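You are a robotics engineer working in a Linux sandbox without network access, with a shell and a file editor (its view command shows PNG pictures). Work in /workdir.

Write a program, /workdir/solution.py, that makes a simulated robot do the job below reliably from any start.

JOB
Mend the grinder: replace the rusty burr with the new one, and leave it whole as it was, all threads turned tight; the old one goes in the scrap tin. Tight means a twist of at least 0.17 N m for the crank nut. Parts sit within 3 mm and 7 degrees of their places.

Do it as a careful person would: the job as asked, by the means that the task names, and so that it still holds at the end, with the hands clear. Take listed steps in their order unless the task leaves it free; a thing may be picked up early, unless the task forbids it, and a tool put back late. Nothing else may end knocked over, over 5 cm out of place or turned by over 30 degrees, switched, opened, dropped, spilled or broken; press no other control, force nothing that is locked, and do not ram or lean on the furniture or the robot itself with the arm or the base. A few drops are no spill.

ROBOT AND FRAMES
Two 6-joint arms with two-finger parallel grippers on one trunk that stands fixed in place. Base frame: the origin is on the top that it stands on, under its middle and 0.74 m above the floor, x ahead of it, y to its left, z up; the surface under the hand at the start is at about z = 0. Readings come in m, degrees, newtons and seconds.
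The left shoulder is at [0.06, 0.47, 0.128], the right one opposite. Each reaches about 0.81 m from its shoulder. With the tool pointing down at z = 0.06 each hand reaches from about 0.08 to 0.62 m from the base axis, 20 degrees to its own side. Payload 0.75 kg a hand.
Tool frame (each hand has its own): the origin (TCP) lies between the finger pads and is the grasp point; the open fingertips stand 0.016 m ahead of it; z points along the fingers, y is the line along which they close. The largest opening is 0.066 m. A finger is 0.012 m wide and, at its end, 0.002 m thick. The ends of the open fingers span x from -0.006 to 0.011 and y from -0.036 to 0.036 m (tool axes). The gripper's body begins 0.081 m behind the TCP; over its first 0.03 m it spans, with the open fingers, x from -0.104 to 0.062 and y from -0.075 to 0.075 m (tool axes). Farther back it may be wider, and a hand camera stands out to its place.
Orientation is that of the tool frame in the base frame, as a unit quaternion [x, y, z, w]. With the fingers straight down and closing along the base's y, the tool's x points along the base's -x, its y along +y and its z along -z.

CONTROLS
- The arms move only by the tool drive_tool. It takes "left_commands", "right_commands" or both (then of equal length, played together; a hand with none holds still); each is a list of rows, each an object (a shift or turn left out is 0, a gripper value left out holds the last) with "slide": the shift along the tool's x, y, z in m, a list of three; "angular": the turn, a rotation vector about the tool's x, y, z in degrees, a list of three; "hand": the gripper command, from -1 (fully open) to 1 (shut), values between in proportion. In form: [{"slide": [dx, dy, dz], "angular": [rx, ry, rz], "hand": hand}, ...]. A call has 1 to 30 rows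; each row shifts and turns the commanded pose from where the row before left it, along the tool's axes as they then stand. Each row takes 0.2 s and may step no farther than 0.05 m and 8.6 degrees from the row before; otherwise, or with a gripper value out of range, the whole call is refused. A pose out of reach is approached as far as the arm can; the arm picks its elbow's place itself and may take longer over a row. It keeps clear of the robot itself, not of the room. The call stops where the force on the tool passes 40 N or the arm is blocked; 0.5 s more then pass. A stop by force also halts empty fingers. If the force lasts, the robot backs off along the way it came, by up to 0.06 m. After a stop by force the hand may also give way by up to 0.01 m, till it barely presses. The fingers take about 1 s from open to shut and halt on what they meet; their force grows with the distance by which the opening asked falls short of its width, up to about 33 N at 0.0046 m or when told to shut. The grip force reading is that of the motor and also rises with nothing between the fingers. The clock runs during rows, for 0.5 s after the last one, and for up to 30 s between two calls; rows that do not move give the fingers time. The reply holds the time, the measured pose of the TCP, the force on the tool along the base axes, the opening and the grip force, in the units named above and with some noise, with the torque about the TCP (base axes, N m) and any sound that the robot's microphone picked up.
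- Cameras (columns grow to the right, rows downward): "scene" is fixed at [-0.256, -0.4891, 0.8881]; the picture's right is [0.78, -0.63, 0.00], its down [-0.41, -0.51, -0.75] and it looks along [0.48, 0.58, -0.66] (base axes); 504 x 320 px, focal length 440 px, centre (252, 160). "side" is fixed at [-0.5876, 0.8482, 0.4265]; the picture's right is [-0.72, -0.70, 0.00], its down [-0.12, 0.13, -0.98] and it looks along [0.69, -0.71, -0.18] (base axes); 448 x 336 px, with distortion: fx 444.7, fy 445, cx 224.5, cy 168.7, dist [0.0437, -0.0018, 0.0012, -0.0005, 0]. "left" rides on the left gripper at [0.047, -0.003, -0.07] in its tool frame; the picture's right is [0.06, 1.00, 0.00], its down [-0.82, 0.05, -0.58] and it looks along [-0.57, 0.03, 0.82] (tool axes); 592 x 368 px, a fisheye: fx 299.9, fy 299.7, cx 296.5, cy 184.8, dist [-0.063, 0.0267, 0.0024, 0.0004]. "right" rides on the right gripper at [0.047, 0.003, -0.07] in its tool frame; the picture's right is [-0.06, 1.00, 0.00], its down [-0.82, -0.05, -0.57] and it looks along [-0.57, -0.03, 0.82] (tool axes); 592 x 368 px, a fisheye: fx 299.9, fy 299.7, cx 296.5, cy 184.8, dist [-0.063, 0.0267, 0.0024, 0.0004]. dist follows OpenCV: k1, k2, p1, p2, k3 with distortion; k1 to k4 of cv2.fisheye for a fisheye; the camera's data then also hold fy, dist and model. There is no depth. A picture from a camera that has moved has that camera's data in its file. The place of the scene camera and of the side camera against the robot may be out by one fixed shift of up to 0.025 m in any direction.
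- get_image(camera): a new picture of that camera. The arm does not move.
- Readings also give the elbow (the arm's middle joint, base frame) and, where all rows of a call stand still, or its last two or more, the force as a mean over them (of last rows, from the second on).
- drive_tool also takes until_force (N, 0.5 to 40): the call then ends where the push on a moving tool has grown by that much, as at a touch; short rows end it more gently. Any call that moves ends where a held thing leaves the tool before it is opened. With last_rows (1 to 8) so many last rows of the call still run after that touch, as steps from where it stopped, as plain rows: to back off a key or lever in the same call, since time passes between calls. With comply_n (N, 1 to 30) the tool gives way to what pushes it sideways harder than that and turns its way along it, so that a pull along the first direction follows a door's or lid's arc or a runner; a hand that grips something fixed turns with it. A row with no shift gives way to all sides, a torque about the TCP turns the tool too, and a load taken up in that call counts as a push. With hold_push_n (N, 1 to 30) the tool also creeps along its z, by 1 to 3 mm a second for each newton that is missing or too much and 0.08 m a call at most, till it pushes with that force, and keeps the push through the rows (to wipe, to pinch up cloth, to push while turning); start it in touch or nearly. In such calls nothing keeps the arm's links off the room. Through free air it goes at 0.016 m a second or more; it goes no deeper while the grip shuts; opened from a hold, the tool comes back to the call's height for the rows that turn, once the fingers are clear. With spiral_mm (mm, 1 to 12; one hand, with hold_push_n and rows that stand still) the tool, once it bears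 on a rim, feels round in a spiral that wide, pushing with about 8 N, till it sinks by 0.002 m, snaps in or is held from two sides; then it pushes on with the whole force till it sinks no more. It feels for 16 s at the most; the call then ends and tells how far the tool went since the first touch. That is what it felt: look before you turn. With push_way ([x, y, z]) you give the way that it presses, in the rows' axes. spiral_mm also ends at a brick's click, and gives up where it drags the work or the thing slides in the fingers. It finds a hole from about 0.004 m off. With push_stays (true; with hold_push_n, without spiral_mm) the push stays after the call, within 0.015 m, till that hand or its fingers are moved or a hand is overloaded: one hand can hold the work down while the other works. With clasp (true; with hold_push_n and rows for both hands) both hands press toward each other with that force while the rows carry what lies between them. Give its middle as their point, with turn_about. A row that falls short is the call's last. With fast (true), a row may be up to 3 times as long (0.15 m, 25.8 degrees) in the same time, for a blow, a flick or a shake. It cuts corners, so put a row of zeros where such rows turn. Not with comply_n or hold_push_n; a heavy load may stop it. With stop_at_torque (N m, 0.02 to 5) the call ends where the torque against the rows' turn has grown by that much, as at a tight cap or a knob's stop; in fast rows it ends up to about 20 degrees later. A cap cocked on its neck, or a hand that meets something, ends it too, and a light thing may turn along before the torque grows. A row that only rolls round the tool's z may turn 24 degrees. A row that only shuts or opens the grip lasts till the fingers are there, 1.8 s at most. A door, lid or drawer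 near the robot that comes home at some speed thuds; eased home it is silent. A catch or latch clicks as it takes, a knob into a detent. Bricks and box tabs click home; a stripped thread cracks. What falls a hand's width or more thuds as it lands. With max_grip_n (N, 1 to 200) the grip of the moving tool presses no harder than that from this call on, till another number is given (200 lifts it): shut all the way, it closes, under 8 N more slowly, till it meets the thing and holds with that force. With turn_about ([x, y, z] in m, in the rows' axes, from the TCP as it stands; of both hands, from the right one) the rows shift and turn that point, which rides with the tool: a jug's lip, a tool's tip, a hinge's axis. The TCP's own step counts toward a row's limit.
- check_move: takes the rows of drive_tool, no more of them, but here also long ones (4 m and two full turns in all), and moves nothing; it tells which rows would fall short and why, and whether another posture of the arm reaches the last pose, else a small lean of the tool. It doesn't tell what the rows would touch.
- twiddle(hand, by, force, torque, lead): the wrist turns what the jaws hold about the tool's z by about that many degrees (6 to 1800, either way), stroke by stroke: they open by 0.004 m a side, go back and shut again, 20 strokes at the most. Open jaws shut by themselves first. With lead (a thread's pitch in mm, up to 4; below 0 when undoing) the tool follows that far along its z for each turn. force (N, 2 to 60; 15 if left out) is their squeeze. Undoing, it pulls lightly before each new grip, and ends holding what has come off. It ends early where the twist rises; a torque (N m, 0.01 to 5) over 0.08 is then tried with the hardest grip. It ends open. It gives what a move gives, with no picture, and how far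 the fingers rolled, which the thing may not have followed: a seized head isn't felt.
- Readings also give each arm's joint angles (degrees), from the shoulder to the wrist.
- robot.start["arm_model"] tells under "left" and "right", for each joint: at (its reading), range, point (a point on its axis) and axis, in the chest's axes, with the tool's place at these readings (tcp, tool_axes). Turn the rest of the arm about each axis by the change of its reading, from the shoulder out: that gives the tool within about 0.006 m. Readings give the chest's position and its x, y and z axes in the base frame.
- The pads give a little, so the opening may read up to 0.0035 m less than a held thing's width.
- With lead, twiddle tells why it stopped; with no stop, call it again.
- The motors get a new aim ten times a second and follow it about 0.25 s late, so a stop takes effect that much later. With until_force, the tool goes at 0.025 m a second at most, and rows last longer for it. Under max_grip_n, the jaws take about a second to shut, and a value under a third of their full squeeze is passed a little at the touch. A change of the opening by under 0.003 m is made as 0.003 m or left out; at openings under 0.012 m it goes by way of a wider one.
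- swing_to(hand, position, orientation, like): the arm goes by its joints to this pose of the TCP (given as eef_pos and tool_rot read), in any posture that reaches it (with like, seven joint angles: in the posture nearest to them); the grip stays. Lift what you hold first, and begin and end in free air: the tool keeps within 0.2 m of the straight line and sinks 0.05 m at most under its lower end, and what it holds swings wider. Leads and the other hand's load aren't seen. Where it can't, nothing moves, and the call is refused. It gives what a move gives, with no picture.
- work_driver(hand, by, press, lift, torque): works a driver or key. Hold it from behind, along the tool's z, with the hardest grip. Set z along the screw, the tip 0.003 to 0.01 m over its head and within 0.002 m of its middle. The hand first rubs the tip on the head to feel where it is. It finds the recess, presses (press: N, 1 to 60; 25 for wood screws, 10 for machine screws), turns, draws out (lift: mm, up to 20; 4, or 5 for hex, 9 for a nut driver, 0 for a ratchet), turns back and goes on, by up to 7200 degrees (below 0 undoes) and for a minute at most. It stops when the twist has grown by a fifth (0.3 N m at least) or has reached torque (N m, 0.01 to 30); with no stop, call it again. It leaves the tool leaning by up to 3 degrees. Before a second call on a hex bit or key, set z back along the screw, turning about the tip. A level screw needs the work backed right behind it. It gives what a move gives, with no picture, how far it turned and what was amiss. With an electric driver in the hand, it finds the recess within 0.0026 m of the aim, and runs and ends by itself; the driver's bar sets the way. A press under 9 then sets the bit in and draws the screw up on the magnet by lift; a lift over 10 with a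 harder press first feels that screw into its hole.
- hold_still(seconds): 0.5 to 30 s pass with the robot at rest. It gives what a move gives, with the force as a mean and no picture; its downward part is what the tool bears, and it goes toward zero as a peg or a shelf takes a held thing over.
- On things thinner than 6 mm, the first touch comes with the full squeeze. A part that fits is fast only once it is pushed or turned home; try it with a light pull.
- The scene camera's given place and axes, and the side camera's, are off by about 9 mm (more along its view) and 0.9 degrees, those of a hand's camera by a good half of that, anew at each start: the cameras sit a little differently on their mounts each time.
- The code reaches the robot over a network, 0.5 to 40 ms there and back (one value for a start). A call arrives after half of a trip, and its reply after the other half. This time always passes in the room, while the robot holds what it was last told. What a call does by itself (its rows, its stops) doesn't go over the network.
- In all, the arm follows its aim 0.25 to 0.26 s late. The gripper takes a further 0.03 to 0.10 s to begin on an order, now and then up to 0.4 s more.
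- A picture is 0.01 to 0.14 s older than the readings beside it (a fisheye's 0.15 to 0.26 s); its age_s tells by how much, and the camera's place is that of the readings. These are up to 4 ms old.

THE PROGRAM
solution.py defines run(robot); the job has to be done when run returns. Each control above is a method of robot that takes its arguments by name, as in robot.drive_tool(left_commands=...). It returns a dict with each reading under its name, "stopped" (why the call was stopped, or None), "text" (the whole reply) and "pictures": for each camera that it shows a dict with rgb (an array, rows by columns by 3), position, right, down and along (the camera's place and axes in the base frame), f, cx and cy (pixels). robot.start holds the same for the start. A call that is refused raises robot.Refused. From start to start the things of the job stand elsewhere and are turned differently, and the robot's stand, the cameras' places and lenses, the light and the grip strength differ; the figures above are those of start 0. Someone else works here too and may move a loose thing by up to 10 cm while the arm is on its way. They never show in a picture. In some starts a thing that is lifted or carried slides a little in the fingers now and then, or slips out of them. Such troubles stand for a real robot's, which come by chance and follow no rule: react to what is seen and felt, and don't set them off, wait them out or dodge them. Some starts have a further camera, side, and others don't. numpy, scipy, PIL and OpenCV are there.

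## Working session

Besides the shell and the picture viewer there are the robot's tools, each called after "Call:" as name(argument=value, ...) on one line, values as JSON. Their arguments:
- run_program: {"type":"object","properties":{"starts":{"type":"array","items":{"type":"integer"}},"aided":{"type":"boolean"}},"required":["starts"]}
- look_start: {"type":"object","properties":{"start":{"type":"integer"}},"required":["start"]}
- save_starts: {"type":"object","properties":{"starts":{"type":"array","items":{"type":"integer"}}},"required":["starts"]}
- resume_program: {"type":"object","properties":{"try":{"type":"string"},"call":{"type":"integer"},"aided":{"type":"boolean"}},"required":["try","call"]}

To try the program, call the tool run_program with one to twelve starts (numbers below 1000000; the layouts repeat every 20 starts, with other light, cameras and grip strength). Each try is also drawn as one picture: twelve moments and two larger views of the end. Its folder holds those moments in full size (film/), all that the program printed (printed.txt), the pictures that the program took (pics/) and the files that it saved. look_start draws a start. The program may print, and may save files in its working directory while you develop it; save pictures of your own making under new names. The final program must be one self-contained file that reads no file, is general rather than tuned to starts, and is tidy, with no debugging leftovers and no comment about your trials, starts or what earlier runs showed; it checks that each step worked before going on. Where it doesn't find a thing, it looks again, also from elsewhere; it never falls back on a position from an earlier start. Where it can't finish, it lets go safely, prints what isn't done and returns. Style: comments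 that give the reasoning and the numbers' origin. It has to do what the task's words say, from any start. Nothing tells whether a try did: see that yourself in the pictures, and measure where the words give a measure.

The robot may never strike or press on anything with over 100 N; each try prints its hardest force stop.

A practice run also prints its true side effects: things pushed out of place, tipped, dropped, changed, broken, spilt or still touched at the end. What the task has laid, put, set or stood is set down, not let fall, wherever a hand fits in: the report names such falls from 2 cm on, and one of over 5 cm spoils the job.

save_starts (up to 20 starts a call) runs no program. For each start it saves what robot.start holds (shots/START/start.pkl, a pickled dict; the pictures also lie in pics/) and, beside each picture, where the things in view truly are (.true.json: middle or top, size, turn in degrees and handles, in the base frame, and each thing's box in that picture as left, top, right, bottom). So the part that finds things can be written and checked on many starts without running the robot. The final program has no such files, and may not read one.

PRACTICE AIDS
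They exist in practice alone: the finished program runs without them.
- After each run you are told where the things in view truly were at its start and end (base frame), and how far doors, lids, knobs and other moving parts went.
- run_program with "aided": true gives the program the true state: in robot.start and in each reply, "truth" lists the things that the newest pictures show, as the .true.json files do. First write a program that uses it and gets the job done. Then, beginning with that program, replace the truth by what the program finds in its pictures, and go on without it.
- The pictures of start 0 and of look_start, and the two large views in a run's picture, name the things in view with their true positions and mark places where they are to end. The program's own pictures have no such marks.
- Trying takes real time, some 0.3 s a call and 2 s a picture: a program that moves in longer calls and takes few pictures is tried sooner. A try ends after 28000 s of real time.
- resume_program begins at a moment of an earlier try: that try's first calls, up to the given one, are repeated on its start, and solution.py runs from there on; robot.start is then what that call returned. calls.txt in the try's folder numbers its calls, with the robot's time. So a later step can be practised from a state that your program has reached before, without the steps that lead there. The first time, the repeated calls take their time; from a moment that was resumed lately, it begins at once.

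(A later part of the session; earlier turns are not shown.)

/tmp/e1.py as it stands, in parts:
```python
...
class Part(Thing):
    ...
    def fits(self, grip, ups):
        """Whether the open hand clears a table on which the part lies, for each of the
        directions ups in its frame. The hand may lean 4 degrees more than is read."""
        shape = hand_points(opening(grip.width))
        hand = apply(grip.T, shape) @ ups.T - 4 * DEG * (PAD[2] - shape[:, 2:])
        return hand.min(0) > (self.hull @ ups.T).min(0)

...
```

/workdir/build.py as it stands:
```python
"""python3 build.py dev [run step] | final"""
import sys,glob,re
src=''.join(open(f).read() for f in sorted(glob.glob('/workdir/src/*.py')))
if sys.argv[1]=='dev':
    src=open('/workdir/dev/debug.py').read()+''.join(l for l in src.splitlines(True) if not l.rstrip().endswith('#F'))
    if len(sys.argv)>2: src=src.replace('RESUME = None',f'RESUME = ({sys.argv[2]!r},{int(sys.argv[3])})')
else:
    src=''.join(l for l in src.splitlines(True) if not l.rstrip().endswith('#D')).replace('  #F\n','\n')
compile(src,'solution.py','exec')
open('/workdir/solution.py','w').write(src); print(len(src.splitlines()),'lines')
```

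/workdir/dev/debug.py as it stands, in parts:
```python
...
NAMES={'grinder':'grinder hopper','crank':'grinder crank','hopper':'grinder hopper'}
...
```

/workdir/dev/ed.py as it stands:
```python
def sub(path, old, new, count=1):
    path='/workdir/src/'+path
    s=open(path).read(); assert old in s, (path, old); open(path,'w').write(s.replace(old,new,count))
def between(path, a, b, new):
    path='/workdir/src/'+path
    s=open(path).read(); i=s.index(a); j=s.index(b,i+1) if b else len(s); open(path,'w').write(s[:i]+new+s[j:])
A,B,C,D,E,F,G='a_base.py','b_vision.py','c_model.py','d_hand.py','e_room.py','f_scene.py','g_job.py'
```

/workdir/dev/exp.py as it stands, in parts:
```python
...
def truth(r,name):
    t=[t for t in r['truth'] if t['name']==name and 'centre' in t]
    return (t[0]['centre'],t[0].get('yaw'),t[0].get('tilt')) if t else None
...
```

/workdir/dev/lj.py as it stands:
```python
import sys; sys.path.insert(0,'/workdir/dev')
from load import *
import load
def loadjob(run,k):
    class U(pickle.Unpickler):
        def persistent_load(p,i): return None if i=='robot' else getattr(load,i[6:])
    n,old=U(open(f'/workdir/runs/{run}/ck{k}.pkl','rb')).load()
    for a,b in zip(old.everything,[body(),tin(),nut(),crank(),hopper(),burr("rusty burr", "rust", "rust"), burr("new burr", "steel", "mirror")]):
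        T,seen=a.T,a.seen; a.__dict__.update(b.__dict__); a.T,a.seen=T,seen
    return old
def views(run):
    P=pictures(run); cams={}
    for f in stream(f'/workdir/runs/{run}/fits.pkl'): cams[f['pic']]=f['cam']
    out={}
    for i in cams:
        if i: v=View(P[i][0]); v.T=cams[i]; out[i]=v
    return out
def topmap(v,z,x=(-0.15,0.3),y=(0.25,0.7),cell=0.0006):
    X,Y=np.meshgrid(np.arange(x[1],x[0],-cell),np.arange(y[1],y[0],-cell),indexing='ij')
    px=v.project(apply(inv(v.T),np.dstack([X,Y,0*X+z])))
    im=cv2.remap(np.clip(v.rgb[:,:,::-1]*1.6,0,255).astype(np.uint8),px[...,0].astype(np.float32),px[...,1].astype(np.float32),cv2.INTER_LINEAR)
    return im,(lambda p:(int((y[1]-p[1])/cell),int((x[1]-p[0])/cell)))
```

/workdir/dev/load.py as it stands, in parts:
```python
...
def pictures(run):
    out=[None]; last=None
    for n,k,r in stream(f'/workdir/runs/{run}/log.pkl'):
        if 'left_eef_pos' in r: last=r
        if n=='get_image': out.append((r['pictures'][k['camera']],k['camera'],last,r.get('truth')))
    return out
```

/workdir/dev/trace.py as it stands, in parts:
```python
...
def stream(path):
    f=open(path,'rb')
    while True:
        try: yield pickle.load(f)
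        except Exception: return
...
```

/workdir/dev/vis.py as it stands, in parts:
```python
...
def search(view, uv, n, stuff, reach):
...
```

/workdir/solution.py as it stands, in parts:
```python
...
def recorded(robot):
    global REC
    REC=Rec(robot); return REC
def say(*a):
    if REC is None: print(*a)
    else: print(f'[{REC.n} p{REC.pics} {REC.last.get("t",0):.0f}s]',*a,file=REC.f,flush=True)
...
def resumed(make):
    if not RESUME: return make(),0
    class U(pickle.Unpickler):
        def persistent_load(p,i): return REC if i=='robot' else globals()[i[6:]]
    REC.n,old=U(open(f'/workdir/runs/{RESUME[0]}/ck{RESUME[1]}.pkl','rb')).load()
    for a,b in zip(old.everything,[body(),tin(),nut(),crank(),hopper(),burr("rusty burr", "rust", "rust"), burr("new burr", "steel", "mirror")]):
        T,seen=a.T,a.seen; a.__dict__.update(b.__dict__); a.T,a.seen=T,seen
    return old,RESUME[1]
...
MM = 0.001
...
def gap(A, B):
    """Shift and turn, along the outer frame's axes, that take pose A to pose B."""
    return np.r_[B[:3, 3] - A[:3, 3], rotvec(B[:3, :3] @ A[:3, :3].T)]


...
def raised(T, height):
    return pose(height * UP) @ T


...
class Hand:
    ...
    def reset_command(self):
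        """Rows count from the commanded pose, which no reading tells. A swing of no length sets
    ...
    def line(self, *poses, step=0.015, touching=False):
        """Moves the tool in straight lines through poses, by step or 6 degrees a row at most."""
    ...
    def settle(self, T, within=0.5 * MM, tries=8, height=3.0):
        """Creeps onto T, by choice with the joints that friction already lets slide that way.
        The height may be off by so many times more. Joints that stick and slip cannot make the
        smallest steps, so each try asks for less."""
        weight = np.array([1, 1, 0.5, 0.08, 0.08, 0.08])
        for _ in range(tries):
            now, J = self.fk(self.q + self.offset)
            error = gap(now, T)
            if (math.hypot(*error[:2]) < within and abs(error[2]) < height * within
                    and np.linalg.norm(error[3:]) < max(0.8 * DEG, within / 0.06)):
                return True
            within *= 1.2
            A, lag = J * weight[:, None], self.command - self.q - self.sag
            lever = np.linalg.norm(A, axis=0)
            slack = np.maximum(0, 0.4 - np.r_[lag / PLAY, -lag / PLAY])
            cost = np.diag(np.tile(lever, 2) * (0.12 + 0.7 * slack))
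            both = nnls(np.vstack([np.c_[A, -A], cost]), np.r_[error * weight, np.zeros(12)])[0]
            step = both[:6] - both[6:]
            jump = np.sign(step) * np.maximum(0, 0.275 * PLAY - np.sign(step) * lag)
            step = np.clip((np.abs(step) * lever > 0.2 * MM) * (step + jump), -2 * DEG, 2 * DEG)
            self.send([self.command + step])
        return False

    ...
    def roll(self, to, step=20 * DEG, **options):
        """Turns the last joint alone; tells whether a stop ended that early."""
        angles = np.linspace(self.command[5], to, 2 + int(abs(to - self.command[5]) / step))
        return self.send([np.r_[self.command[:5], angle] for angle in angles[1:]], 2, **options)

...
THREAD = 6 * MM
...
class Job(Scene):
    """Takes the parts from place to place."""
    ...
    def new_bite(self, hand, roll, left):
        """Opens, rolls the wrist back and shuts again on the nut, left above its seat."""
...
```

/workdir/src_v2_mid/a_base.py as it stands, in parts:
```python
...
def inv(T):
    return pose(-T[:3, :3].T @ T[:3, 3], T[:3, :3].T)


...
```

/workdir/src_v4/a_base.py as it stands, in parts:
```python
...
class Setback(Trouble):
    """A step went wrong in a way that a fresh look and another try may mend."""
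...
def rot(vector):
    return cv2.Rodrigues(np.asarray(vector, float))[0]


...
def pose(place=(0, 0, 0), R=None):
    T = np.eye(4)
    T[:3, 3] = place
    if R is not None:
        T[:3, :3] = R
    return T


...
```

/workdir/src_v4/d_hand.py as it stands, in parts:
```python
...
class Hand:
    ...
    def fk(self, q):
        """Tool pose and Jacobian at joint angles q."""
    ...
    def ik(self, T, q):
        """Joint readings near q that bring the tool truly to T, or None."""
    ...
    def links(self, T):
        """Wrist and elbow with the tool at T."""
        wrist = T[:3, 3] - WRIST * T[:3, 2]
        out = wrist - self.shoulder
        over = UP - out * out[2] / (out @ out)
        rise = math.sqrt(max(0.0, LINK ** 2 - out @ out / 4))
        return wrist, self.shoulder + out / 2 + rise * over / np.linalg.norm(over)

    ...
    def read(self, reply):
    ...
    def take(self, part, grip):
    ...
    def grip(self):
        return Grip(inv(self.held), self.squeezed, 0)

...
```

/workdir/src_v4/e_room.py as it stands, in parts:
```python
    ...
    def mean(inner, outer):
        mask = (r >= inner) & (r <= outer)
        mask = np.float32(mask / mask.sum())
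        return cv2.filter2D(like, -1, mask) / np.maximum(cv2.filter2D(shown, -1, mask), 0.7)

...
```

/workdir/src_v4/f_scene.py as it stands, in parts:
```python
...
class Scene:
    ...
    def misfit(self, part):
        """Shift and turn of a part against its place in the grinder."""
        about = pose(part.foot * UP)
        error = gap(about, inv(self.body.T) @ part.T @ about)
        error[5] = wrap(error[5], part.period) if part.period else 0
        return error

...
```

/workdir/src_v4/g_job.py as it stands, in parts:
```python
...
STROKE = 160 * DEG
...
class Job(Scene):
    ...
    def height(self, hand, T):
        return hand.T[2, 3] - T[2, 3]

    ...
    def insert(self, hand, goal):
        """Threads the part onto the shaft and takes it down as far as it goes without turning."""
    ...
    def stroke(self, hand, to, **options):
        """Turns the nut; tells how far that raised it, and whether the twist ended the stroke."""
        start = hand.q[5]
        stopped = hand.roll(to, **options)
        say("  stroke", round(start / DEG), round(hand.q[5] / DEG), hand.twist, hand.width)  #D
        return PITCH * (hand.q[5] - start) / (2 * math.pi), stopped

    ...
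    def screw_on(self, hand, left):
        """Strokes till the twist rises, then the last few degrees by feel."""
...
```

```bash
cd /workdir && cat > dev/sagset.py <<'E'
import sys; sys.path.insert(0,'/workdir/dev')
from lj import *
import glob,os
def calls(run,side):
    job=loadjob(run,0); h=job.hands[side=='right']; h.offset=np.zeros(6)
    cmd=None; out=[]
    for i,(n,k,r) in enumerate(stream(f'/workdir/runs/{run}/log.pkl')):
        if side+'_eef_pos' not in r: continue
        before=h.q.copy(); h.read(r)
        if n=='start' or n=='swing_to' and k['hand']==side:
            cmd=h.q.copy() if n=='start' else before.copy(); continue
        rows=k.get(side+'_commands')
        if not rows: continue
        T=h.fk(cmd)[0]; path=[cmd.copy()]
        for x in rows:
            if 'slide' in x:
                T=T@pose(x['slide'],rot(np.radians(x['angular']))); q=h.ik(T,cmd); cmd=q if q is not None else cmd; path.append(cmd.copy())
        T,J=h.fk(h.q); w,e=h.links(T)
        out.append(dict(i=i,path=np.array(path),rest=sum(x=={} for x in rows),before=before,q=h.q.copy(),stopped=bool(r['stopped']),width=h.width,Jz=J[2],T=T,w=w,e=e,sh=h.shoulder,F=h.force))
    return out
D={}
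for d in sorted(glob.glob('/workdir/runs/031_*')):
    for side in ('left','right'): D[os.path.basename(d),side]=calls(os.path.basename(d),side)
pickle.dump(D,open('/tmp/sag.pkl','wb'))
E
time python3 dev/sagset.py
cat > /tmp/q.py <<'E'
import pickle,numpy as np
np.set_printoptions(suppress=True,precision=2,linewidth=200)
DEG=np.pi/180
PLAY = np.array([0.72, 1.45, 1.2, 0.35, 0.5, 0.65]) * DEG
D=pickle.load(open('/tmp/sag.pkl','rb'))
def runs(path):
    d=np.diff(path,axis=0); sense=np.zeros(6); run=np.zeros(6)
    for s in d:
        t=np.abs(s)>0.05*DEG
        run=np.where(t,np.where(np.sign(s)==sense,run,0)+np.abs(s),run); sense=np.where(t,np.sign(s),sense)
    return sense,run
for key,L in D.items():
    s=''
    for j in (1,2,4):
        X=[];Y=[]
        for c in L:
            if c['rest']==1 and not c['stopped']:
                sense,run=runs(c['path'])
                if run[j]>2*PLAY[j]:
                    X.append([1,c['Jz'][j],sense[j]]); Y.append((c['path'][-1]-c['q'])[j]/DEG)
        X=np.array(X);Y=np.array(Y)
        if len(Y)>8:
            b=np.linalg.lstsq(X,Y,rcond=None)[0]; b0=np.linalg.lstsq(X[:,[0,2]],Y,rcond=None)[0]
            s+=f' | n{len(Y)} {b} res {np.std(Y-X@b):.2f} ({np.std(Y-X[:,[0,2]]@b0):.2f})'
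    print(key,s)
E
python3 /tmp/q.py
```

```text
('031_start39', 'left')  | n12 [0.01 2.03 0.51] res 0.19 (0.23) | n14 [-0.34  1.05  0.44] res 0.21 (0.21) | n16 [-0.1   1.43  0.12] res 0.19 (0.20)
('031_start39', 'right')  | n58 [0.51 3.4  0.61] res 0.28 (0.40) | n91 [-0.85 -0.04  0.53] res 0.38 (0.38) | n100 [0.37 3.97 0.12] res 0.28 (0.29)
('031_start40', 'left')  | n62 [-0.05  2.19  0.48] res 0.33 (0.37) | n71 [-0.31  0.77  0.42] res 0.35 (0.35) | n93 [0.07 5.11 0.05] res 0.22 (0.24)
('031_start40', 'right')  | n9 [ 0.06 -1.6   0.06] res 0.25 (0.26)
('031_start41', 'left')  | n94 [-0.1   1.92  0.43] res 0.26 (0.28) | n119 [0.32 2.73 0.57] res 0.29 (0.30) | n149 [0.03 1.96 0.13] res 0.32 (0.32)
('031_start41', 'right')  | n13 [-0.28  1.81  0.62] res 0.18 (0.29) | n19 [-0.03  1.97  0.49] res 0.17 (0.19) | n19 [0.12 1.49 0.17] res 0.15 (0.16)
('031_start42', 'left')  | n26 [-0.03  2.06  0.55] res 0.23 (0.29) | n29 [-0.32  1.01  0.44] res 0.22 (0.22) | n37 [0.12 2.46 0.1 ] res 0.18 (0.19)
('031_start42', 'right')  | n40 [0.34 3.21 0.51] res 0.35 (0.45) | n56 [-1.13 -1.17  0.54] res 0.32 (0.32) | n66 [ 0.24 -0.31  0.14] res 0.21 (0.21)
('031_start43', 'left')  | n51 [0.36 3.37 0.38] res 0.34 (0.40) | n61 [0.4  2.94 0.46] res 0.27 (0.29) | n72 [-0.13 -1.16  0.14] res 0.28 (0.28)
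('031_start43', 'right')  | n25 [0.16 2.43 0.49] res 0.33 (0.42) | n32 [0.22 2.35 0.6 ] res 0.40 (0.41) | n35 [-0.06  2.15  0.23] res 0.25 (0.26)
('031_start44', 'left')  | n59 [0.11 2.4  0.53] res 0.31 (0.36) | n85 [-0.71  0.29  0.54] res 0.60 (0.60) | n102 [0.16 2.62 0.07] res 0.37 (0.38)
('031_start44', 'right')  | n33 [-0.22  2.04  0.51] res 0.36 (0.41) | n47 [0.77 3.53 0.5 ] res 0.49 (0.50) | n53 [-0.06 -1.14  0.11] res 0.33 (0.33)
('031_start45', 'left')  | n49 [0.06 2.96 0.51] res 0.37 (0.45) | n71 [-0.    1.11  0.47] res 0.31 (0.31) | n92 [-0.28  1.16  0.13] res 0.30 (0.30)
('031_start45', 'right')  | n14 [0.82 3.86 0.61] res 0.22 (0.36) | n17 [0.61 4.25 0.48] res 0.20 (0.23) | n19 [0.1  0.47 0.06] res 0.15 (0.15)
('031_start46', 'left')  | n62 [-0.52  1.38  0.49] res 0.34 (0.36) | n74 [0.58 2.98 0.49] res 0.31 (0.33) | n98 [-0.01  2.18  0.12] res 0.25 (0.26)
('031_start46', 'right')  | n15 [0.04 2.24 0.49] res 0.19 (0.30) | n13 [0.13 2.06 0.6 ] res 0.18 (0.19) | n17 [-0.04  2.21  0.11] res 0.22 (0.22)
('031_start47', 'left')  | n11 [0.02 2.36 0.65] res 0.25 (0.31) | n13 [-2.78 -6.62  0.14] res 0.40 (0.43) | n19 [0.09 2.91 0.04] res 0.29 (0.30)
('031_start47', 'right')  | n64 [0.04 2.51 0.39] res 0.45 (0.48) | n83 [0.03 3.24 0.52] res 0.28 (0.30) | n101 [0.4  6.92 0.08] res 0.32 (0.36)
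('031_start48', 'left')  | n56 [0.1  2.58 0.52] res 0.40 (0.48) | n79 [-1.2  -2.42  0.38] res 0.43 (0.43) | n92 [-0.07  5.22  0.07] res 0.28 (0.30)
('031_start48', 'right')  | n18 [-0.36  0.97  0.43] res 0.13 (0.16) | n13 [-0.72 -0.3   0.34] res 0.21 (0.21) | n23 [0.07 4.12 0.14] res 0.15 (0.17)
('031_start49', 'left')  | n52 [-0.16  2.83  0.57] res 0.28 (0.35) | n71 [-0.03 -0.29  0.45] res 0.44 (0.44) | n84 [-0.24  3.03  0.13] res 0.30 (0.31)
('031_start49', 'right')  | n10 [-0.4   0.3   0.51] res 0.18 (0.18) | n15 [-0.64  0.86  0.62] res 0.38 (0.38) | n18 [0.23 7.43 0.14] res 0.25 (0.28)
('031_start50', 'left')  | n26 [-0.16  1.64  0.5 ] res 0.17 (0.19) | n31 [-0.71 -0.33  0.5 ] res 0.23 (0.23) | n36 [0.1  3.19 0.09] res 0.17 (0.19)
('031_start50', 'right')  | n67 [0.53 3.4  0.57] res 0.25 (0.40) | n96 [0.38 3.7  0.4 ] res 0.38 (0.39) | n109 [ 0.06 -0.7   0.05] res 0.28 (0.28)
real	0m17.216s
user	0m17.007s
sys	0m0.388s
```

```bash
cd /workdir && cat > /tmp/q2.py <<'E'
import pickle,numpy as np
np.set_printoptions(suppress=True,precision=2,linewidth=200)
DEG=np.pi/180
PLAY = np.array([0.72, 1.45, 1.2, 0.35, 0.5, 0.65]) * DEG
D=pickle.load(open('/tmp/sag.pkl','rb'))
def runs(path):
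    d=np.diff(path,axis=0); sense=np.zeros(6); run=np.zeros(6)
    for s in d:
        t=np.abs(s)>0.05*DEG
        run=np.where(t,np.where(np.sign(s)==sense,run,0)+np.abs(s),run); sense=np.where(t,np.sign(s),sense)
    return sense,run
def ev(gain,runfix,grav,clamp=None):
    E=[[] for _ in range(6)]; S=[[] for _ in range(6)]
    for key,L in D.items():
        sag=np.zeros(6)
        for c in L:
            if c['stopped'] or len(c['path'])<2: continue
            sense,run=runs(c['path']); lag=c['path'][-1]-c['q']; dq=c['q']-c['before']
            g=grav*DEG*c['Jz']
            e=lag-g-sag-0.85*sense*PLAY/2
            if c['rest']==1:
                for j in range(6):
                    if run[j]>1.3*PLAY[j]: E[j].append(e[j]/DEG)
                slid=(sense!=0)&(np.abs(dq)>0.3*DEG)&((run>runfix*PLAY) if runfix else True)
                sag=sag+slid*gain*e
            elif c['rest']==0 and c['width']>0.03 or c['rest']==0 and abs(c['F'][2])<6:
                for j in range(6):
                    if dq[j]*sense[j]>0.2*DEG: S[j].append(e[j]/DEG)
                if clamp: sag=np.clip(sag,lag-g-clamp*PLAY,lag-g+clamp*PLAY)
    print(gain,runfix,grav,clamp,'follow rms',np.array([np.sqrt(np.mean(np.square(x))) for x in E]),'small rms',np.array([np.sqrt(np.mean(np.square(x))) for x in S]),'p95',np.array([np.percentile(np.abs(x),95) for x in S]),np.array([np.mean(x) for x in S]))
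ev(0.5,0,0); ev(0.5,1.3,0); ev(0.3,1.3,0); ev(0.5,1.3,0,0.6); ev(0.3,1.3,2.4); ev(0.15,1.3,2.4); ev(0,1.3,2.4); ev(0,1.3,2.2);ev(0,1.3,2.6); ev(0.15,1.3,2.4,0.7);ev(0.15,0,2.4)
E
python3 /tmp/q2.py
```

```text
0.5 0 0 None follow rms [0.25 0.44 0.39 0.22 0.3  0.34] small rms [0.24 0.42 0.35 0.28 0.29 0.54] p95 [0.43 0.99 0.68 0.63 0.57 1.22] [-0.03 -0.21  0.05 -0.03 -0.02 -0.25]
0.5 1.3 0 None follow rms [0.25 0.45 0.39 0.22 0.3  0.34] small rms [0.24 0.46 0.34 0.28 0.29 0.55] p95 [0.48 1.07 0.71 0.64 0.57 1.22] [-0.03 -0.25  0.06 -0.04 -0.02 -0.24]
0.3 1.3 0 None follow rms [0.25 0.45 0.39 0.21 0.29 0.34] small rms [0.24 0.47 0.34 0.27 0.29 0.56] p95 [0.45 1.01 0.7  0.61 0.57 1.2 ] [-0.03 -0.27  0.04 -0.04 -0.02 -0.24]
0.5 1.3 0 0.6 follow rms [0.25 0.45 0.39 0.22 0.3  0.34] small rms [0.18 0.28 0.31 0.24 0.27 0.33] p95 [0.36 0.55 0.61 0.46 0.53 0.65] [ 0.   -0.12 -0.07 -0.03  0.11 -0.08]
0.3 1.3 2.4 None follow rms [0.25 0.35 0.37 0.21 0.29 0.34] small rms [0.24 0.38 0.35 0.27 0.29 0.56] p95 [0.45 0.77 0.72 0.62 0.56 1.2 ] [-0.03 -0.23  0.06 -0.04 -0.02 -0.24]
0.15 1.3 2.4 None follow rms [0.25 0.35 0.37 0.2  0.29 0.35] small rms [0.24 0.38 0.36 0.27 0.29 0.58] p95 [0.41 0.74 0.7  0.6  0.57 1.22] [-0.02 -0.24  0.05 -0.05 -0.02 -0.22]
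0 1.3 2.4 None follow rms [0.28 0.38 0.47 0.24 0.36 0.52] small rms [0.28 0.44 0.56 0.32 0.41 0.61] p95 [0.6  0.88 1.15 0.64 0.81 1.1 ] [ 0.04 -0.25  0.22 -0.07  0.05  0.19]
0 1.3 2.2 None follow rms [0.28 0.39 0.46 0.24 0.36 0.52] small rms [0.28 0.48 0.54 0.32 0.41 0.61] p95 [0.6  0.93 1.1  0.64 0.81 1.1 ] [ 0.04 -0.33  0.16 -0.07  0.05  0.19]
0 1.3 2.6 None follow rms [0.28 0.39 0.5  0.24 0.37 0.52] small rms [0.28 0.4  0.59 0.32 0.41 0.61] p95 [0.6  0.82 1.21 0.64 0.81 1.1 ] [ 0.04 -0.18  0.29 -0.07  0.06  0.19]
0.15 1.3 2.4 0.7 follow rms [0.25 0.35 0.38 0.22 0.31 0.35] small rms [0.19 0.32 0.33 0.24 0.28 0.35] p95 [0.33 0.63 0.61 0.45 0.54 0.68] [ 0.   -0.18 -0.08 -0.02  0.12 -0.07]
0.15 0 2.4 None follow rms [0.25 0.34 0.37 0.2  0.29 0.35] small rms [0.24 0.37 0.35 0.26 0.29 0.58] p95 [0.4  0.72 0.7  0.56 0.57 1.23] [-0.02 -0.25  0.04 -0.04 -0.02 -0.24]
```

```bash
cd /workdir && python3 dev/calls.py 031_start44 113 275 | awk '$0 ~ /\] 0.0(1|2[0-3])/' | grep -v hold_ | cut -c1-200 | head -50; grep -h -A2 "bite at" runs/0[23]*/out.txt | grep "stroke" | awk '{d=$6-$5; if (d>18 && d<30) print $7}' | sort -n | tr '\n' ' '
```

```text
113 l drive 1 [0 0 0] 0 | [242.6  -5.7 203.3] -160.0 [1.7, -5.9, 0.3] [-0.06, -0.01, 0.05] 0.0234 ([0.245, 0.0, 0.195], 153.0, 0) 
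114 l drive 29 [ 0.2  0.5 -0. ] -320 | [242.3  -4.1 211.6] 159.4 [0.1, 2.0, 0.4] [0.0, -0.02, -0.11] 0.0234 ([0.245, -0.002, 0.198], 107.0, 17) 
115 l drive 5 [ 2.9 -1.  -1.5] 0 | [242.5  -4.4 211.9] 159.5 [-2.5, 9.7, -4.1] [-0.09, 0.0, -0.08] 0.0234 ([0.246, -0.002, 0.198], 107.0, 18) 
116 l drive 1 [-0.2  2.5  5.8] 1 | [242.1  -4.6 211.2] 159.5 [2.7, -6.0, 9.6] [0.11, 0.14, 0.06] 0.0234 ([0.245, -0.002, 0.197], 107.0, 18) 
122 l drive 1 [0 0 0] 0 | [241.9  -5.3 204.3] -160.0 [6.1, -13.2, 2.2] [0.1, 0.09, 0.06] 0.0237 ([0.245, 0.0, 0.195], 107.0, 0) 
123 l drive 29 [ 0.2  0.5 -0. ] -320 | [241.8  -5.1 204.2] -154.0 [-0.2, -3.2, 0.6] [0.12, -0.21, 0.09] 0.0237 ([0.245, 0.0, 0.194], 101.0, 0) stopped in row 3 (left hand): the torque grew by the amou
124 l swing 0 0 0 | [241.9  -5.1 204.2] -154.1 [0.1, 1.2, 7.6] [-0.01, 0.01, -0.01] 0.0237 ([0.245, 0.0, 0.194], 101.0, 0) 
125 l drive 5 [  2.7   1.2 -11.9] 0 | [241.9  -5.4 204. ] -154.1 [-6.9, 18.8, -0.8] [-0.27, 0.1, 0.02] 0.0237 ([0.245, 0.0, 0.194], 100.0, 0) 
126 l drive 1 [-1.3  0.2  6.3] 0 | [241.9  -5.4 204. ] -154.1 [-4.8, 12.3, 0.5] [-0.29, 0.23, -0.04] 0.0237 ([0.245, 0.0, 0.194], 100.0, 0) 
132 l drive 1 [0 0 0] 0 | [241.5  -4.9 205.2] -0.9 [-0.3, -0.6, -0.1] [0.0, -0.1, 0.11] 0.0234 ([0.245, 0.0, 0.194], 100.0, 0) 
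133 l drive 7 [ 0.  0. -0.] -25 | [240.7  -3.7 205.2] 23.2 [4.3, -9.8, 6.2] [0.19, 0.13, -0.5] 0.0237 ([0.245, 0.0, 0.195], 109.0, 0) 
167 r drive 1 [0 0 0] 0 | [246.2  -4.  204. ] -4.8 [-0.1, -0.3, 1.4] [-0.05, 0.05, -0.02] 0.0237 ([0.245, 0.0, 0.195], 109.0, 0) 
168 r drive 6 [ 0.  0. -0.] -24 | [245.1  -2.3 203.6] -27.9 [-0.8, 1.0, 2.3] [0.07, -0.03, -0.51] 0.0234 ([0.245, 0.0, 0.195], 109.0, 0) 
169 r drive 13 [ 0.   0.2 -0. ] -131 | [232.1 -20.8 204. ] -159.0 [-13.8, -30.6, 7.6] [-0.09, 0.0, -0.43] 0.0111 ([0.245, 0.0, 0.194], 106.0, 0) 
203 l drive 1 [0 0 0] 0 | [241.9  -5.8 201.8] 8.4 [-1.3, 4.8, -0.6] [-0.08, -0.04, -0.01] 0.0234 ([0.245, 0.0, 0.194], 82.0, 0) 
204 l drive 7 [ 0.  0. -0.] -24 | [242.1  -5.6 201.9] 32.1 [-1.0, 5.4, -0.3] [-0.27, 0.23, -0.1] 0.0234 ([0.245, 0.0, 0.194], 105.0, 0) 
205 l drive 13 [ 0.1  0.2 -0. ] -127 | [241.9  -4.9 202.3] 159.3 [-1.9, 6.0, 0.8] [-0.01, 0.02, -0.06] 0.0234 ([0.245, 0.0, 0.195], -128.0, 2) 
206 l drive 5 [ 0.5 -0.2 -4.8] 0 | [242.4  -5.1 206.1] 159.6 [-4.8, 14.6, -6.6] [-0.03, 0.05, -0.08] 0.0234 ([0.246, -0.001, 0.199], -128.0, 3) 
207 l drive 1 [-0.8  0.5  2.3] 0 | [242.4  -5.3 204.4] 159.6 [-5.5, 14.0, -7.5] [-0.07, -0.02, 0.0] 0.0234 ([0.246, -0.001, 0.197], -128.0, 4) 
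213 l drive 1 [0 0 0] 0 | [242.   -4.9 204.6] -159.7 [3.9, -14.3, 3.6] [0.11, 0.04, 0.1] 0.0234 ([0.245, 0.0, 0.195], -117.0, 0) 
214 l drive 29 [ 0.2  0.5 -0. ] -320 | [241.9  -4.4 208.6] 159.6 [-3.6, 7.4, -8.4] [-0.15, -0.09, -0.09] 0.0234 ([0.245, 0.001, 0.198], -158.0, 1) 
215 l drive 5 [ 3.5 -1.2  0.2] 0 | [242.5  -4.7 212. ] 159.6 [-5.6, 12.9, -6.9] [-0.1, 0.04, -0.06] 0.0234 ([0.246, 0.0, 0.202], -158.0, 1) 
216 l drive 1 [0.  2.2 2.6] 1 | [242.4  -4.6 211.6] 159.6 [-4.7, 12.0, -5.0] [-0.18, 0.04, 0.06] 0.0234 ([0.246, 0.001, 0.201], -158.0, 1) 
223 l drive 1 [0 0 0] 0 | [241.5  -4.7 206. ] -159.8 [4.6, -14.8, 3.4] [0.06, 0.02, 0.07] 0.0237 ([0.245, 0.0, 0.195], -160.0, 0) 
224 l drive 29 [ 0.2  0.5 -0. ] -320 | [241.7  -4.9 205.9] -153.5 [0.0, 2.2, 0.5] [-0.03, -0.17, 0.08] 0.0237 ([0.245, 0.0, 0.194], -166.0, 0) stopped in row 3 (left hand): the torque grew by the amou
225 l swing 0 0 0 | [241.7  -4.9 205.9] -153.6 [-1.9, 2.3, 5.9] [0.04, 0.0, 0.04] 0.0237 ([0.245, 0.0, 0.194], -166.0, 0) 
226 l drive 5 [  3.2   1.4 -14.4] 0 | [241.6  -5.2 205.7] -153.6 [-6.9, 18.2, -3.6] [-0.25, -0.01, 0.01] 0.0237 ([0.245, 0.0, 0.194], -166.0, 0) 
227 l drive 1 [-0.2 -2.1  6.4] 0 | [241.6  -5.3 205.6] -153.6 [-6.6, 14.7, 0.9] [-0.29, 0.16, 0.07] 0.0237 ([0.245, 0.0, 0.194], -166.0, 0) 
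232 l drive 1 [0 0 0] 0 | [241.8  -5.1 205.9] -0.1 [4.5, -14.6, 4.9] [0.12, 0.12, 0.03] 0.0237 ([0.245, 0.0, 0.194], -166.0, 0) 
233 l drive 7 [ 0.  0. -0.] -24 | [240.9  -4.2 206. ] 22.8 [3.5, -9.8, 1.8] [0.09, 0.07, -0.5] 0.0234 ([0.245, 0.0, 0.195], -157.0, 0) 
269 r drive 1 [0 0 0] 0 | [246.8  -3.3 203.9] 10.2 [4.0, 11.1, 6.9] [-0.08, 0.01, -0.05] 0.0234 ([0.245, 0.0, 0.194], -168.0, 0) 
270 r drive 7 [ 0.  0. -0.] -24 | [245.8  -3.3 204.1] -13.4 [-3.7, -8.6, -0.1] [0.07, -0.02, -0.1] 0.0234 ([0.245, 0.0, 0.195], -145.0, 0) 
271 r drive 15 [ 0.   0.2 -0. ] -146 | [244.   -7.2 204.1] -159.6 [0.2, 1.8, 6.3] [-0.21, 0.11, -0.04] 0.0234 ([0.245, 0.0, 0.195], 2.0, 1) 
272 r drive 5 [-2.9  0.8 -7.5] 0 | [244.2  -7.3 213.3] -159.6 [-5.7, -11.0, -6.2] [0.05, 0.02, 0.02] 0.0234 ([0.245, 0.0, 0.204], 2.0, 1) 
273 r drive 1 [0 0 0] 0 | [244.2  -7.3 213.4] -159.6 [-5.4, -10.6, -5.3] [0.06, 0.04, 0.02] 0.0234 ([0.245, 0.0, 0.204], 2.0, 1) 
274 r drive 3 [-0.4 -0.  -5.8] 0 | [244.5  -7.6 219.2] -159.6 [-5.5, -13.1, -6.1] [0.07, 0.01, -0.02] 0.0234 ([0.246, 0.0, 0.209], 2.0, 2) 
-0.51 -0.5 -0.5 -0.5 -0.37 -0.28 -0.28 -0.24 -0.22 -0.16 -0.16 -0.16 -0.16 -0.16 -0.15 -0.15 -0.15 -0.15 -0.14 -0.14 -0.14 -0.14 -0.14 -0.14 -0.14 -0.13 -0.13 -0.13 -0.13 -0.12 -0.12 -0.12 -0.12 -0.12 -0.12 -0.12 -0.12 -0.12 -0.12 -0.12 -0.12 -0.11 -0.11 -0.11 -0.11 -0.11 -0.11 -0.11 -0.11 -0.11 -0.11 -0.11 -0.11 -0.1 -0.1 -0.1 -0.1 -0.1 -0.1 -0.1 -0.1 -0.1 -0.1 -0.1 -0.1 -0.1 -0.09 -0.09 -0.09 -0.09 -0.09 -0.09 -0.09 -0.09 -0.09 -0.09 -0.08 -0.08 -0.07 -0.07 -0.07 -0.07 -0.05 -0.05 
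```

```bash
cd /workdir && cp -r src src_v5_pre && python3 - <<'E'
import sys; sys.path.insert(0,'dev')
from ed import *
sub(D,"""            now, J = self.fk(self.q + self.offset)
            error = gap(now, T)
            if (math.hypot""","""            # In free air a joint stands within its play, so the sag cannot be far from its lag.
            lag = self.command - self.q
            self.sag = np.clip(self.sag, lag - 0.6 * PLAY, lag + 0.6 * PLAY)
            now, J = self.fk(self.q + self.offset)
            error = gap(now, T)
            if (math.hypot""")
sub(D,"A, lag = J * weight[:, None], self.command - self.q - self.sag","A, lag = J * weight[:, None], lag - self.sag")
E
python3 build.py dev 031_start50 1 && cat >> solution.py <<'E'

def run(robot):
    robot = recorded(robot)
    job, first = resumed(lambda: Job(robot))
    hand = job.hands[1]; hand.read(robot.start); hand.reset_command(); hand.sag=np.array([0,-1.2,-0.6,0,0,0])*DEG
    hand.squeezed=0
    def tr():
        t=robot.truth['crank nut']; say('   truth',t['centre'],t['yaw'],t['tilt'],hand.force,hand.twist,hand.q[5]/DEG,hand.T[2,3]*1000)
    def pull(d):
        hand.line(raised(hand.T,d*MM),step=0.004,touching=True); say('pull',d); tr()
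    job.new_bite(hand,0,THREAD); tr()
    pull(8); pull(14)
    for k in range(4):
        hand.roll(hand.command[5]+4*DEG); tr()
    say('clockwise')
    job.new_bite(hand,0,THREAD); tr()
    for k in range(3):
        hand.roll(hand.command[5]-10*DEG); tr()
    for k in range(8):
        hand.roll(hand.command[5]+6*DEG); tr()
    pull(8); pull(14)
E
```

```text
2082 lines
```

Call:
resume_program(try="031_start50", call=152, aided=true)

```text
start 50: the program crashed; ended at 337 s after 30 calls; force stops 0; side effects: none; picture: runs/032_start50/film.png
truly, at the start (base frame, m): new burr middle [0.238, 0.152, 0.011], turned -138.0 degrees; grinder hopper middle [0.245, 0.0, 0.138], turned -90.0 degrees; grinder crank middle [0.245, -0.042, 0.189], turned -90.0 degrees; crank nut middle [0.245, 0.0, 0.188], turned -90.0 degrees; rusty burr middle [0.245, 0.0, 0.108], turned -90.0 degrees; scrap tin top [0.344, -0.18, 0.004], turned -114.0 degrees; grinder drawer middle [0.227, 0.0, 0.028], slid to 0.0 (shut 0.0, open 0.065); scrap tin middle [0.344, -0.18, 0.013], turned -114.0 degrees; leaflet middle [0.609, 0.132, 0.133], turned -92.0 degrees
truly, at the end (base frame, m): new burr middle [0.238, 0.152, 0.011], turned -138.0 degrees; grinder hopper middle [0.245, 0.0, 0.138], turned -90.0 degrees; grinder crank middle [0.245, -0.043, 0.187], turned -90.0 degrees; crank nut middle [0.23, -0.014, 0.131], turned -69.0 degrees; rusty burr middle [0.245, 0.0, 0.108], turned -90.0 degrees; scrap tin top [0.344, -0.18, 0.004], turned -114.0 degrees; grinder drawer middle [0.227, 0.0, 0.028], slid to 0.0 (shut 0.0, open 0.065); scrap tin middle [0.344, -0.18, 0.013], turned -114.0 degrees; leaflet middle [0.609, 0.132, 0.133], turned -92.0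 degrees
truly, parts that move: grinder drawer slides from 0 (shut) to 65 (open) mm: 0 at the start, 0 to 0 on the way, 0 at the end
Traceback (most recent call last):
  File "solution.py", line 2098, in run
    job.new_bite(hand,0,THREAD); tr()
    ~~~~~~~~~~~~^^^^^^^^^^^^^^^
  File "solution.py", line 1894, in new_bite
    raise Setback("the fingers do not find the nut on the shaft")
<run_path>.Setback: the fingers do not find the nut on the shaft
```

```bash
cd /workdir && cut -c1-170 runs/032_start50/out.txt; python3 dev/calls.py 032_start50 0 30 | cut -c1-200
```

```text
[42 p0 314s]   bite at 6.0 [  1.68   0.16 207.45] 0.0239
[42 p0 314s]    truth [0.245, 0.0, 0.194] -80.0 0 [ 6.7 12.2  3.4] 0.11 -0.2026472759044968 207.4486756760089
[43 p0 316s] pull 8
[43 p0 316s]    truth [0.245, 0.0, 0.194] -80.0 0 [ -4.5 -14.   -8.2] 0.04 -0.18832192738752815 207.43668253095242
[44 p0 317s] pull 14
[44 p0 317s]    truth [0.245, 0.0, 0.195] -80.0 0 [ -4.7 -17.  -12.7] 0.07 -0.21704491200519843 207.49564220071017
[45 p0 318s]    truth [0.245, 0.0, 0.195] -76.0 0 [-0.1 -3.4 -0.8] -0.05 3.2869167139056525 208.2854615779115
[46 p0 319s]    truth [0.245, 0.001, 0.202] -72.0 1 [2.6 5.7 2.3] -0.05 7.3853942694007415 214.4903477244536
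[47 p0 320s]    truth [0.244, 0.002, 0.202] -68.0 1 [ 0.1 -0.3 -1.7] -0.11 11.517540837226518 215.15778550718707
[48 p0 322s]    truth [0.244, 0.003, 0.202] -64.0 2 [ 5.1 12.7  5.9] -0.05 15.31022296714723 215.10861781359694
[48 p0 322s] clockwise
[57 p0 330s]   bite at 6.0 [  1.64  -0.24 204.75] 0.0053
[60 p0 333s]   bite at 6.0 [  1.58  -0.03 208.65] 0.0053
[63 p0 336s]   bite at 6.0 [  1.29  -1.51 207.81] 0.0053
0 r start 0 0 0 | [239.6   8.2 206.3] 155.0 [-1.3, -2.0, 3.8] [0.01, -0.16, -0.01] 0.0236 ([0.245, 0.0, 0.194], -80.0, 0) 
1 r swing 0 0 0 | [239.6   8.2 206.3] 155.0 [-0.6, -2.1, 7.6] [0.05, -0.14, 0.0] 0.0236 ([0.245, 0.0, 0.194], -80.0, 0) 
2 r drive 1 [  0.   -0.8 -13.8] 0 | [239.5   8.1 206.4] 155.0 [-2.4, -7.2, 0.3] [0.07, -0.08, -0.05] 0.0236 ([0.245, 0.0, 0.194], -80.0, 0) 
8 r drive 1 [0 0 0] 0 | [239.5   6.9 205.9] 0.2 [6.7, 12.2, 3.4] [-0.07, 0.02, 0.11] 0.0239 ([0.245, 0.0, 0.194], -80.0, 0) 
9 r drive 4 [-3.4 -0.1  0.7] 0 | [239.6   6.9 205.8] 0.2 [-4.5, -14.0, -8.2] [0.2, 0.0, 0.04] 0.0239 ([0.245, 0.0, 0.194], -80.0, 0) 
10 r drive 5 [-0.1  0.2 -5.8] 0 | [239.8   7.1 205.7] 0.2 [-4.7, -17.0, -12.7] [0.26, -0.05, 0.07] 0.0239 ([0.245, 0.0, 0.195], -80.0, 0) 
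11 r drive 3 [-0.  0.  0.] -4 | [239.8   7.4 206.5] -3.3 [-0.1, -3.4, -0.8] [0.03, -0.03, -0.05] 0.0239 ([0.245, 0.0, 0.195], -76.0, 0) 
12 r drive 3 [-0.  0.  0.] -4 | [239.5   7.7 212.8] -7.4 [2.6, 5.7, 2.3] [-0.12, 0.04, -0.05] 0.0239 ([0.245, 0.001, 0.202], -72.0, 1) 
13 r drive 3 [-0.  0.  0.] -4 | [238.5   8.9 213.5] -11.5 [0.1, -0.3, -1.7] [0.04, -0.03, -0.11] 0.0239 ([0.244, 0.002, 0.202], -68.0, 1) 
14 r drive 3 [-0.  0.  0.] -4 | [238.4   9.9 213.5] -15.3 [5.1, 12.7, 5.9] [-0.06, 0.09, -0.05] 0.0239 ([0.244, 0.003, 0.202], -64.0, 2) 
15 r drive 1 [ 0.  -3.4  3.3] 1 | [238.5  10.1 213.5] -15.5 [2.0, 2.4, 1.1] [-0.08, -0.01, 0.0] 0.0239 ([0.244, 0.004, 0.202], -64.0, 2) 
16 r drive 1 [0 0 0] 0 | [238.8  10.9 212.4] -15.5 [4.4, 9.8, 3.8] [-0.1, -0.05, -0.02] 0.0357 ([0.231, -0.014, 0.132], -67.0, 92) 
17 r drive 1 [ 3.9 -0.1 10.4] 0 | [237.9   6.4 207.7] -15.5 [-0.5, 0.0, 1.0] [0.08, -0.05, -0.07] 0.0357 ([0.23, -0.014, 0.131], -69.0, 90) 
23 r drive 1 [0 0 0] 0 | [239.4   6.4 203.1] -0.3 [0.4, -1.8, 0.2] [0.13, 0.05, 0.05] 0.0053 ([0.23, -0.014, 0.131], -69.0, 90) 
26 r drive 1 [0 0 0] 0 | [239.4   6.7 207.1] -0.3 [5.3, 9.8, 0.4] [-0.08, 0.04, 0.09] 0.0053 ([0.23, -0.014, 0.131], -69.0, 90) 
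29 r drive 1 [0 0 0] 0 | [239.1   5.2 206.2] -0.2 [-1.8, -7.3, 0.7] [0.11, -0.08, 0.03] 0.0053 ([0.23, -0.014, 0.131], -69.0, 90) 
```

```bash
cd /workdir && python3 - <<'E'
import sys; sys.path.insert(0,'dev')
from ed import *
between(G,"    def unscrew(self","    def screw_on(",'''    def comes_off(self, hand):
        """A light pull; a longer one if the soft arm made little force of that. A nut that has
        dropped back on its thread's start binds there unless it is turned as it is pulled."""
        start = hand.T
        for pull in (8 * MM, 14 * MM):
            if hand.force[2] > -11:
                hand.line(raised(start, pull), step=0.004, touching=True)
            if pull > 8 * MM and self.height(hand, start) < 3 * MM:
                hand.roll(min(hand.command[5] + 15 * DEG, STROKE), step=5 * DEG)
            say("  pull", self.height(hand, start) * 1000, hand.force)  #D
            if self.height(hand, start) > 3 * MM:
                return True
        return False

    def unscrew(self, hand, grip):
        """A short wrench breaks the nut loose; long strokes follow till a pull lifts it off.
        On a nut that is still fast the fingers would walk off, so the twist ends a long stroke."""
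        part, self.tight = self.nut, False
        left, roll, fast = max(0, self.misfit(part)[2]), hand.command[5], True
        part.seen = False
        for _ in range(14):
            self.new_bite(hand, roll, min(left, THREAD))
            if fast and left < THREAD / 2:
                self.stroke(hand, roll + 24 * DEG, step=6 * DEG)
            fast = hand.twist < -0.2
            if not fast:
                rise, fast = self.stroke(hand, STROKE, step=12 * DEG, stop_at_torque=0.12)
                left += rise
            if left > (THREAD / 2 if fast else THREAD) and self.comes_off(hand):
                part.T = hand.T @ inv(grip.T)
                return hand.take(part, grip)
            roll = 0 if fast else -STROKE
        raise Setback("the nut does not come off")

''')
E
cat dev/nutset.py dev/nutfit.py; grep -h "weigh" runs/031*/out.txt | awk '{print $4,$5,$6}' | cut -c1-14| sort | uniq -c | sort -rn | head -5; grep -h "weigh" runs/031_start41/out.txt | cut -c1-140
```

```text
"""all in-hand nut pictures"""
import sys,re; sys.path.insert(0,'/workdir/dev')
from lj import *
S=[]
for pat in sys.argv[1].split(','):
  for d in sorted(glob.glob('/workdir/runs/'+pat)):
    run=d.split('/')[-1]; txt=open(d+'/out.txt').read().split('\n')
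    try: job=loadjob(run,1)
    except Exception: continue
    P=pictures(run); F=list(stream(d+'/fits.pkl'))
    for l in txt:
        m=re.search(r'^\[(\d+) p(\d+).*weigh crank nut',l)
        if m:
            p=int(m.group(2)); fs=[f for f in F if f['pic']==p and f['name']=='crank nut']
            f=max(fs,key=lambda f:f['share']*(f['count']>=16))
            side=P[p][1]; hand=job.hands[side=='right']
            if abs(np.linalg.det(f['T'])-1)>1e-3: continue
            S.append(dict(run=run,pic=p,picture=P[p][0],width=P[p][2][side+'_gripper_width'],eye=hand.eye,cam=f['cam'],T=f['T'],guess=fs[0]['guess']))
pickle.dump(S,open('/workdir/dev/nutset.pkl','wb')); print(len(S))
import sys; sys.path.insert(0,'/workdir/dev')
from lj import *
S=pickle.load(open('/workdir/dev/nutset.pkl','rb'))
for s in S:
    v=View(s['picture']); v.T=s['cam']; hide_fingers(v,s['width'],inv(s['eye'])); s['view']=v; s['hand']=s['cam']@inv(s['eye'])
def test(part,spread=(3,1,3,1,4,3),tag='',n=1,verbose=False):
    E=[]; rng=np.random.default_rng(0)
    for s in S:
      for k in range(3):
        T=s['hand']@pose(rng.uniform(-1,1,3)*(1,.1,3)*MM)@inv(part.grips[11].T)
        for _ in range(n):
            f=measure(s['view'],part,T,spread,(),about=inv(inv(s['hand'])@T)@pose(PAD)); T=f.T
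        H=inv(s['hand'])@T
        E.append(np.r_[apply(H,[0,0,.181])*1000,np.degrees(H[0,2]),np.degrees(H[1,2]),f.share,f.count])
      if verbose: print(s['run'],s['pic'],np.array(E[-3:])[:,[0,3,5]].T.ravel())
    E=np.array(E); print(tag,len(E),'median',np.median(E,0),'std',E.std(0),'|swing|>2.5:',(np.abs(E[:,3])>2.5).mean(), 'spread within', E.reshape(-1,3,7).std(1).mean(0)); return E
def model(solids):
    p=nut(); p.solids=solids; return p
side=Lathe("brass", [(3.2, 181), (7, 181), (7, 186), (12.05, 186), (12.7, 186.65),(12.7, 194.35), (12.05, 195)], rims=range(1, 6))
if __name__=='__main__':
    test(nut(),tag='now',verbose=True)
    side2=Lathe("brass", [(3.2, 181), (7, 181), (7, 186), (12.05, 186), (12.7, 186.65),(12.7, 194.35), (12.05, 195),(3.6,195)], rims=range(1, 7))
    test(model([side2,Lathe("brass", [(3.6, 195), (3.2, 195), (3.2, 181)], rims=[1,2],sharp=True)]),tag='no crease')
    test(nut(),spread=(3,1,3,1,1.5,3),tag='tight swing')
     54 weigh crank nu
     50 weigh hopper [
     31 weigh crank [-
     26 weigh rusty bu
     26 weigh new burr
[98 p14 200s]   weigh crank nut [ 2.24  0.05 -3.09  0.01  1.05 -0.03] 0.94 68
[102 p15 209s]   weigh crank nut [-0.21 -0.03  0.28  0.13 -1.3  -0.01] 0.87 65
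[137 p20 248s]   weigh crank [ 0.08 -0.06 -0.37 -0.27  0.47 -0.42] 0.95 175
[141 p21 257s]   weigh crank [-0.01  0.04  0.05  0.11  0.27  0.01] 0.88 154
[177 p26 302s]   weigh hopper [-0.12  0.05 -0.26 -0.18 -0.32 -0.36] 0.77 184
[181 p27 313s]   weigh hopper [ 0.44 -0.08  0.14 -0.18 -0.65  0.02] 0.83 199
[213 p32 358s]   weigh rusty burr [ 0.06 -0.28 -0.57 -0.73 -1.63  0.87] 0.75 221
[217 p33 367s]   weigh rusty burr [-0.03  0.21  0.25  0.5  -0.28 -0.44] 0.78 229
[253 p38 413s]   weigh new burr [ 0.09  0.14 -0.99  0.43  2.11  0.37] 0.79 227
[259 p39 428s]   weigh new burr [ 0.   -0.22  0.13 -1.09  0.02  0.08] 0.79 206
[304 p44 475s]   weigh hopper [ 0.28  0.03 -0.68 -0.15 -1.16 -0.25] 0.81 190
[309 p45 491s]   weigh hopper [ 0.04  0.03 -0.03  0.01 -0.   -0.01] 0.79 185
[392 p52 572s]   weigh crank [-0.47  0.   -0.44 -0.06 -0.2  -0.51] 0.98 181
[396 p53 583s]   weigh crank [ 0.04 -0.06 -0.1  -0.22  0.09 -0.04] 0.93 174
[453 p58 636s]   weigh crank nut [-0.18 -0.06 -1.73 -0.   -1.    0.04] 0.84 62
[457 p59 646s]   weigh crank nut [ 0.14  0.13 -0.16 -0.1   0.6  -0.1 ] 0.92 67
[609 p70 963s]   weigh crank nut [ 1.15  0.11 -0.91 -0.11 -0.17 -0.07] 0.92 68
[613 p71 972s]   weigh crank nut [-1.73  0.29  2.41  0.45 12.34 -0.93] 0.78 56
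[650 p76 1013s]   weigh crank [ 0.54 -0.06 -0.19  0.08 -0.03 -0.33] 0.97 174
[654 p77 1022s]   weigh crank [ 0.01 -0.   -0.05  0.19 -0.15 -0.03] 0.96 176
[684 p81 1057s]   weigh hopper [-0.22 -0.09  0.03 -1.19 -1.15 -4.91] 0.8 188
[689 p82 1062s]   weigh hopper [ 0.03  0.03  0.01  0.18 -0.03  0.39] 0.77 177
[786 p87 1145s]   weigh crank [-0.12  0.02 -0.26  0.44 -0.13 -0.42] 0.98 177
[790 p88 1155s]   weigh crank [ 0.08 -0.01 -0.15 -0.21  0.31  0.03] 0.97 176
[854 p93 1215s]   weigh crank nut [ 0.13 -0.12 -1.29  0.02 -0.7   0.08] 0.84 59
[858 p94 1225s]   weigh crank nut [ 0.14  0.11 -0.14  0.3   0.54 -0.04] 0.93 66
```

```bash
cd /workdir && cat > dev/weighset.py <<'E'
"""all weigh pictures with their prior"""
import sys,re; sys.path.insert(0,'/workdir/dev')
from lj import *
S=[]
for pat in sys.argv[1].split(','):
  for d in sorted(glob.glob('/workdir/runs/'+pat)):
    run=d.split('/')[-1]; txt=open(d+'/out.txt').read().split('\n')
    P=pictures(run); F=list(stream(d+'/fits.pkl')); k=0; clear=0; lastp=-9
    for l in txt:
        m=re.search(r'checkpoint (\d+)',l)
        if m: k=int(m.group(1))
        if ' at grip' in l: clear=0
        m=re.search(r'^\[(\d+) p(\d+).*(weigh (crank nut|crank|hopper|rusty burr|new burr) \[|not weighed|SETBACK the (.*) is not to be made out)',l)
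        if m:
            p=int(m.group(2)); name=m.group(4) or m.group(5) or [f for f in F if f['pic']==p][-1]['name']
            fs=[f for f in F if f['pic']==p and f['name']==name]
            f=max(fs,key=lambda f:f['share']*(f['count']>=16))
            side=P[p][1]
            t=[t for t in P[p][3] or [] if t['name']==NAMES.get(name,name)]
            S.append(dict(run=run,pic=p,k=k,name=name,side=side,picture=P[p][0],reply=P[p][2],cam=f['cam'],T=f['T'],share=f['share'],guess=fs[0]['guess'],clearest=clear,line=l,truth=t))
            if m.group(4) and 'as before' not in l: clear=f['share']
pickle.dump(S,open('/workdir/dev/weighset.pkl','wb')); print(len(S))
E
python3 dev/weighset.py '031*,030*'; grep -h "weigh" runs/031*/out.txt runs/030*/out.txt | python3 -c "
import sys,re
for l in sys.stdin:
    m=re.search(r'\[([^\]p]+)\] ([0-9.]+)',l)
    if not m: print(l.strip()); continue
    v=[float(x) for x in m.group(1).split()]
    if max(map(abs,v[:3]))>4 or max(map(abs,v[3:]))>5 or float(m.group(2))<0.68: print(l.strip())
"
```

```text
316
[307 p44 501s]   not weighed
[316 p46 523s]   not weighed
[325 p48 534s]   not weighed
[432 p60 660s]   weigh crank [] as before 0.75
[613 p71 972s]   weigh crank nut [-1.73  0.29  2.41  0.45 12.34 -0.93] 0.78 56
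[350 p52 542s]   weigh hopper [ 1.37  0.07  6.76 -0.03  0.67 -0.35] 0.76 220
[144 p21 272s]   weigh crank [] as before 0.63
[381 p51 577s]   weigh crank [] as before 0.62
[575 p75 886s]   weigh crank [] as before 0.68
[105 p14 206s]   weigh crank nut [-1.28  0.04  0.15 -0.11 -5.05 -0.02] 0.82 63
[109 p15 215s]   weigh crank nut [ 0.5  -0.05 -0.42 -0.2   5.59 -0.12] 0.92 67
[97 p14 213s]   weigh crank nut [-0.87 -0.23  1.14  0.24 -5.23  0.14] 0.92 67
[347 p47 542s]   weigh hopper [ 0.96 -0.05  4.9  -0.32  0.01 -1.55] 0.77 213
[409 p53 606s]   weigh crank [] as before 0.76
[183 p26 329s]   weigh hopper [-0.14 -0.   -0.14  0.67 -0.76  0.06] 0.67 184
[385 p51 588s]   weigh crank [] as before 0.61
[396 p51 586s]   weigh crank [] as before 0.76
[458 p57 671s]   weigh crank [ 1.29 -0.18 -2.82 -0.49 -5.02 -6.97] 0.77 60
```

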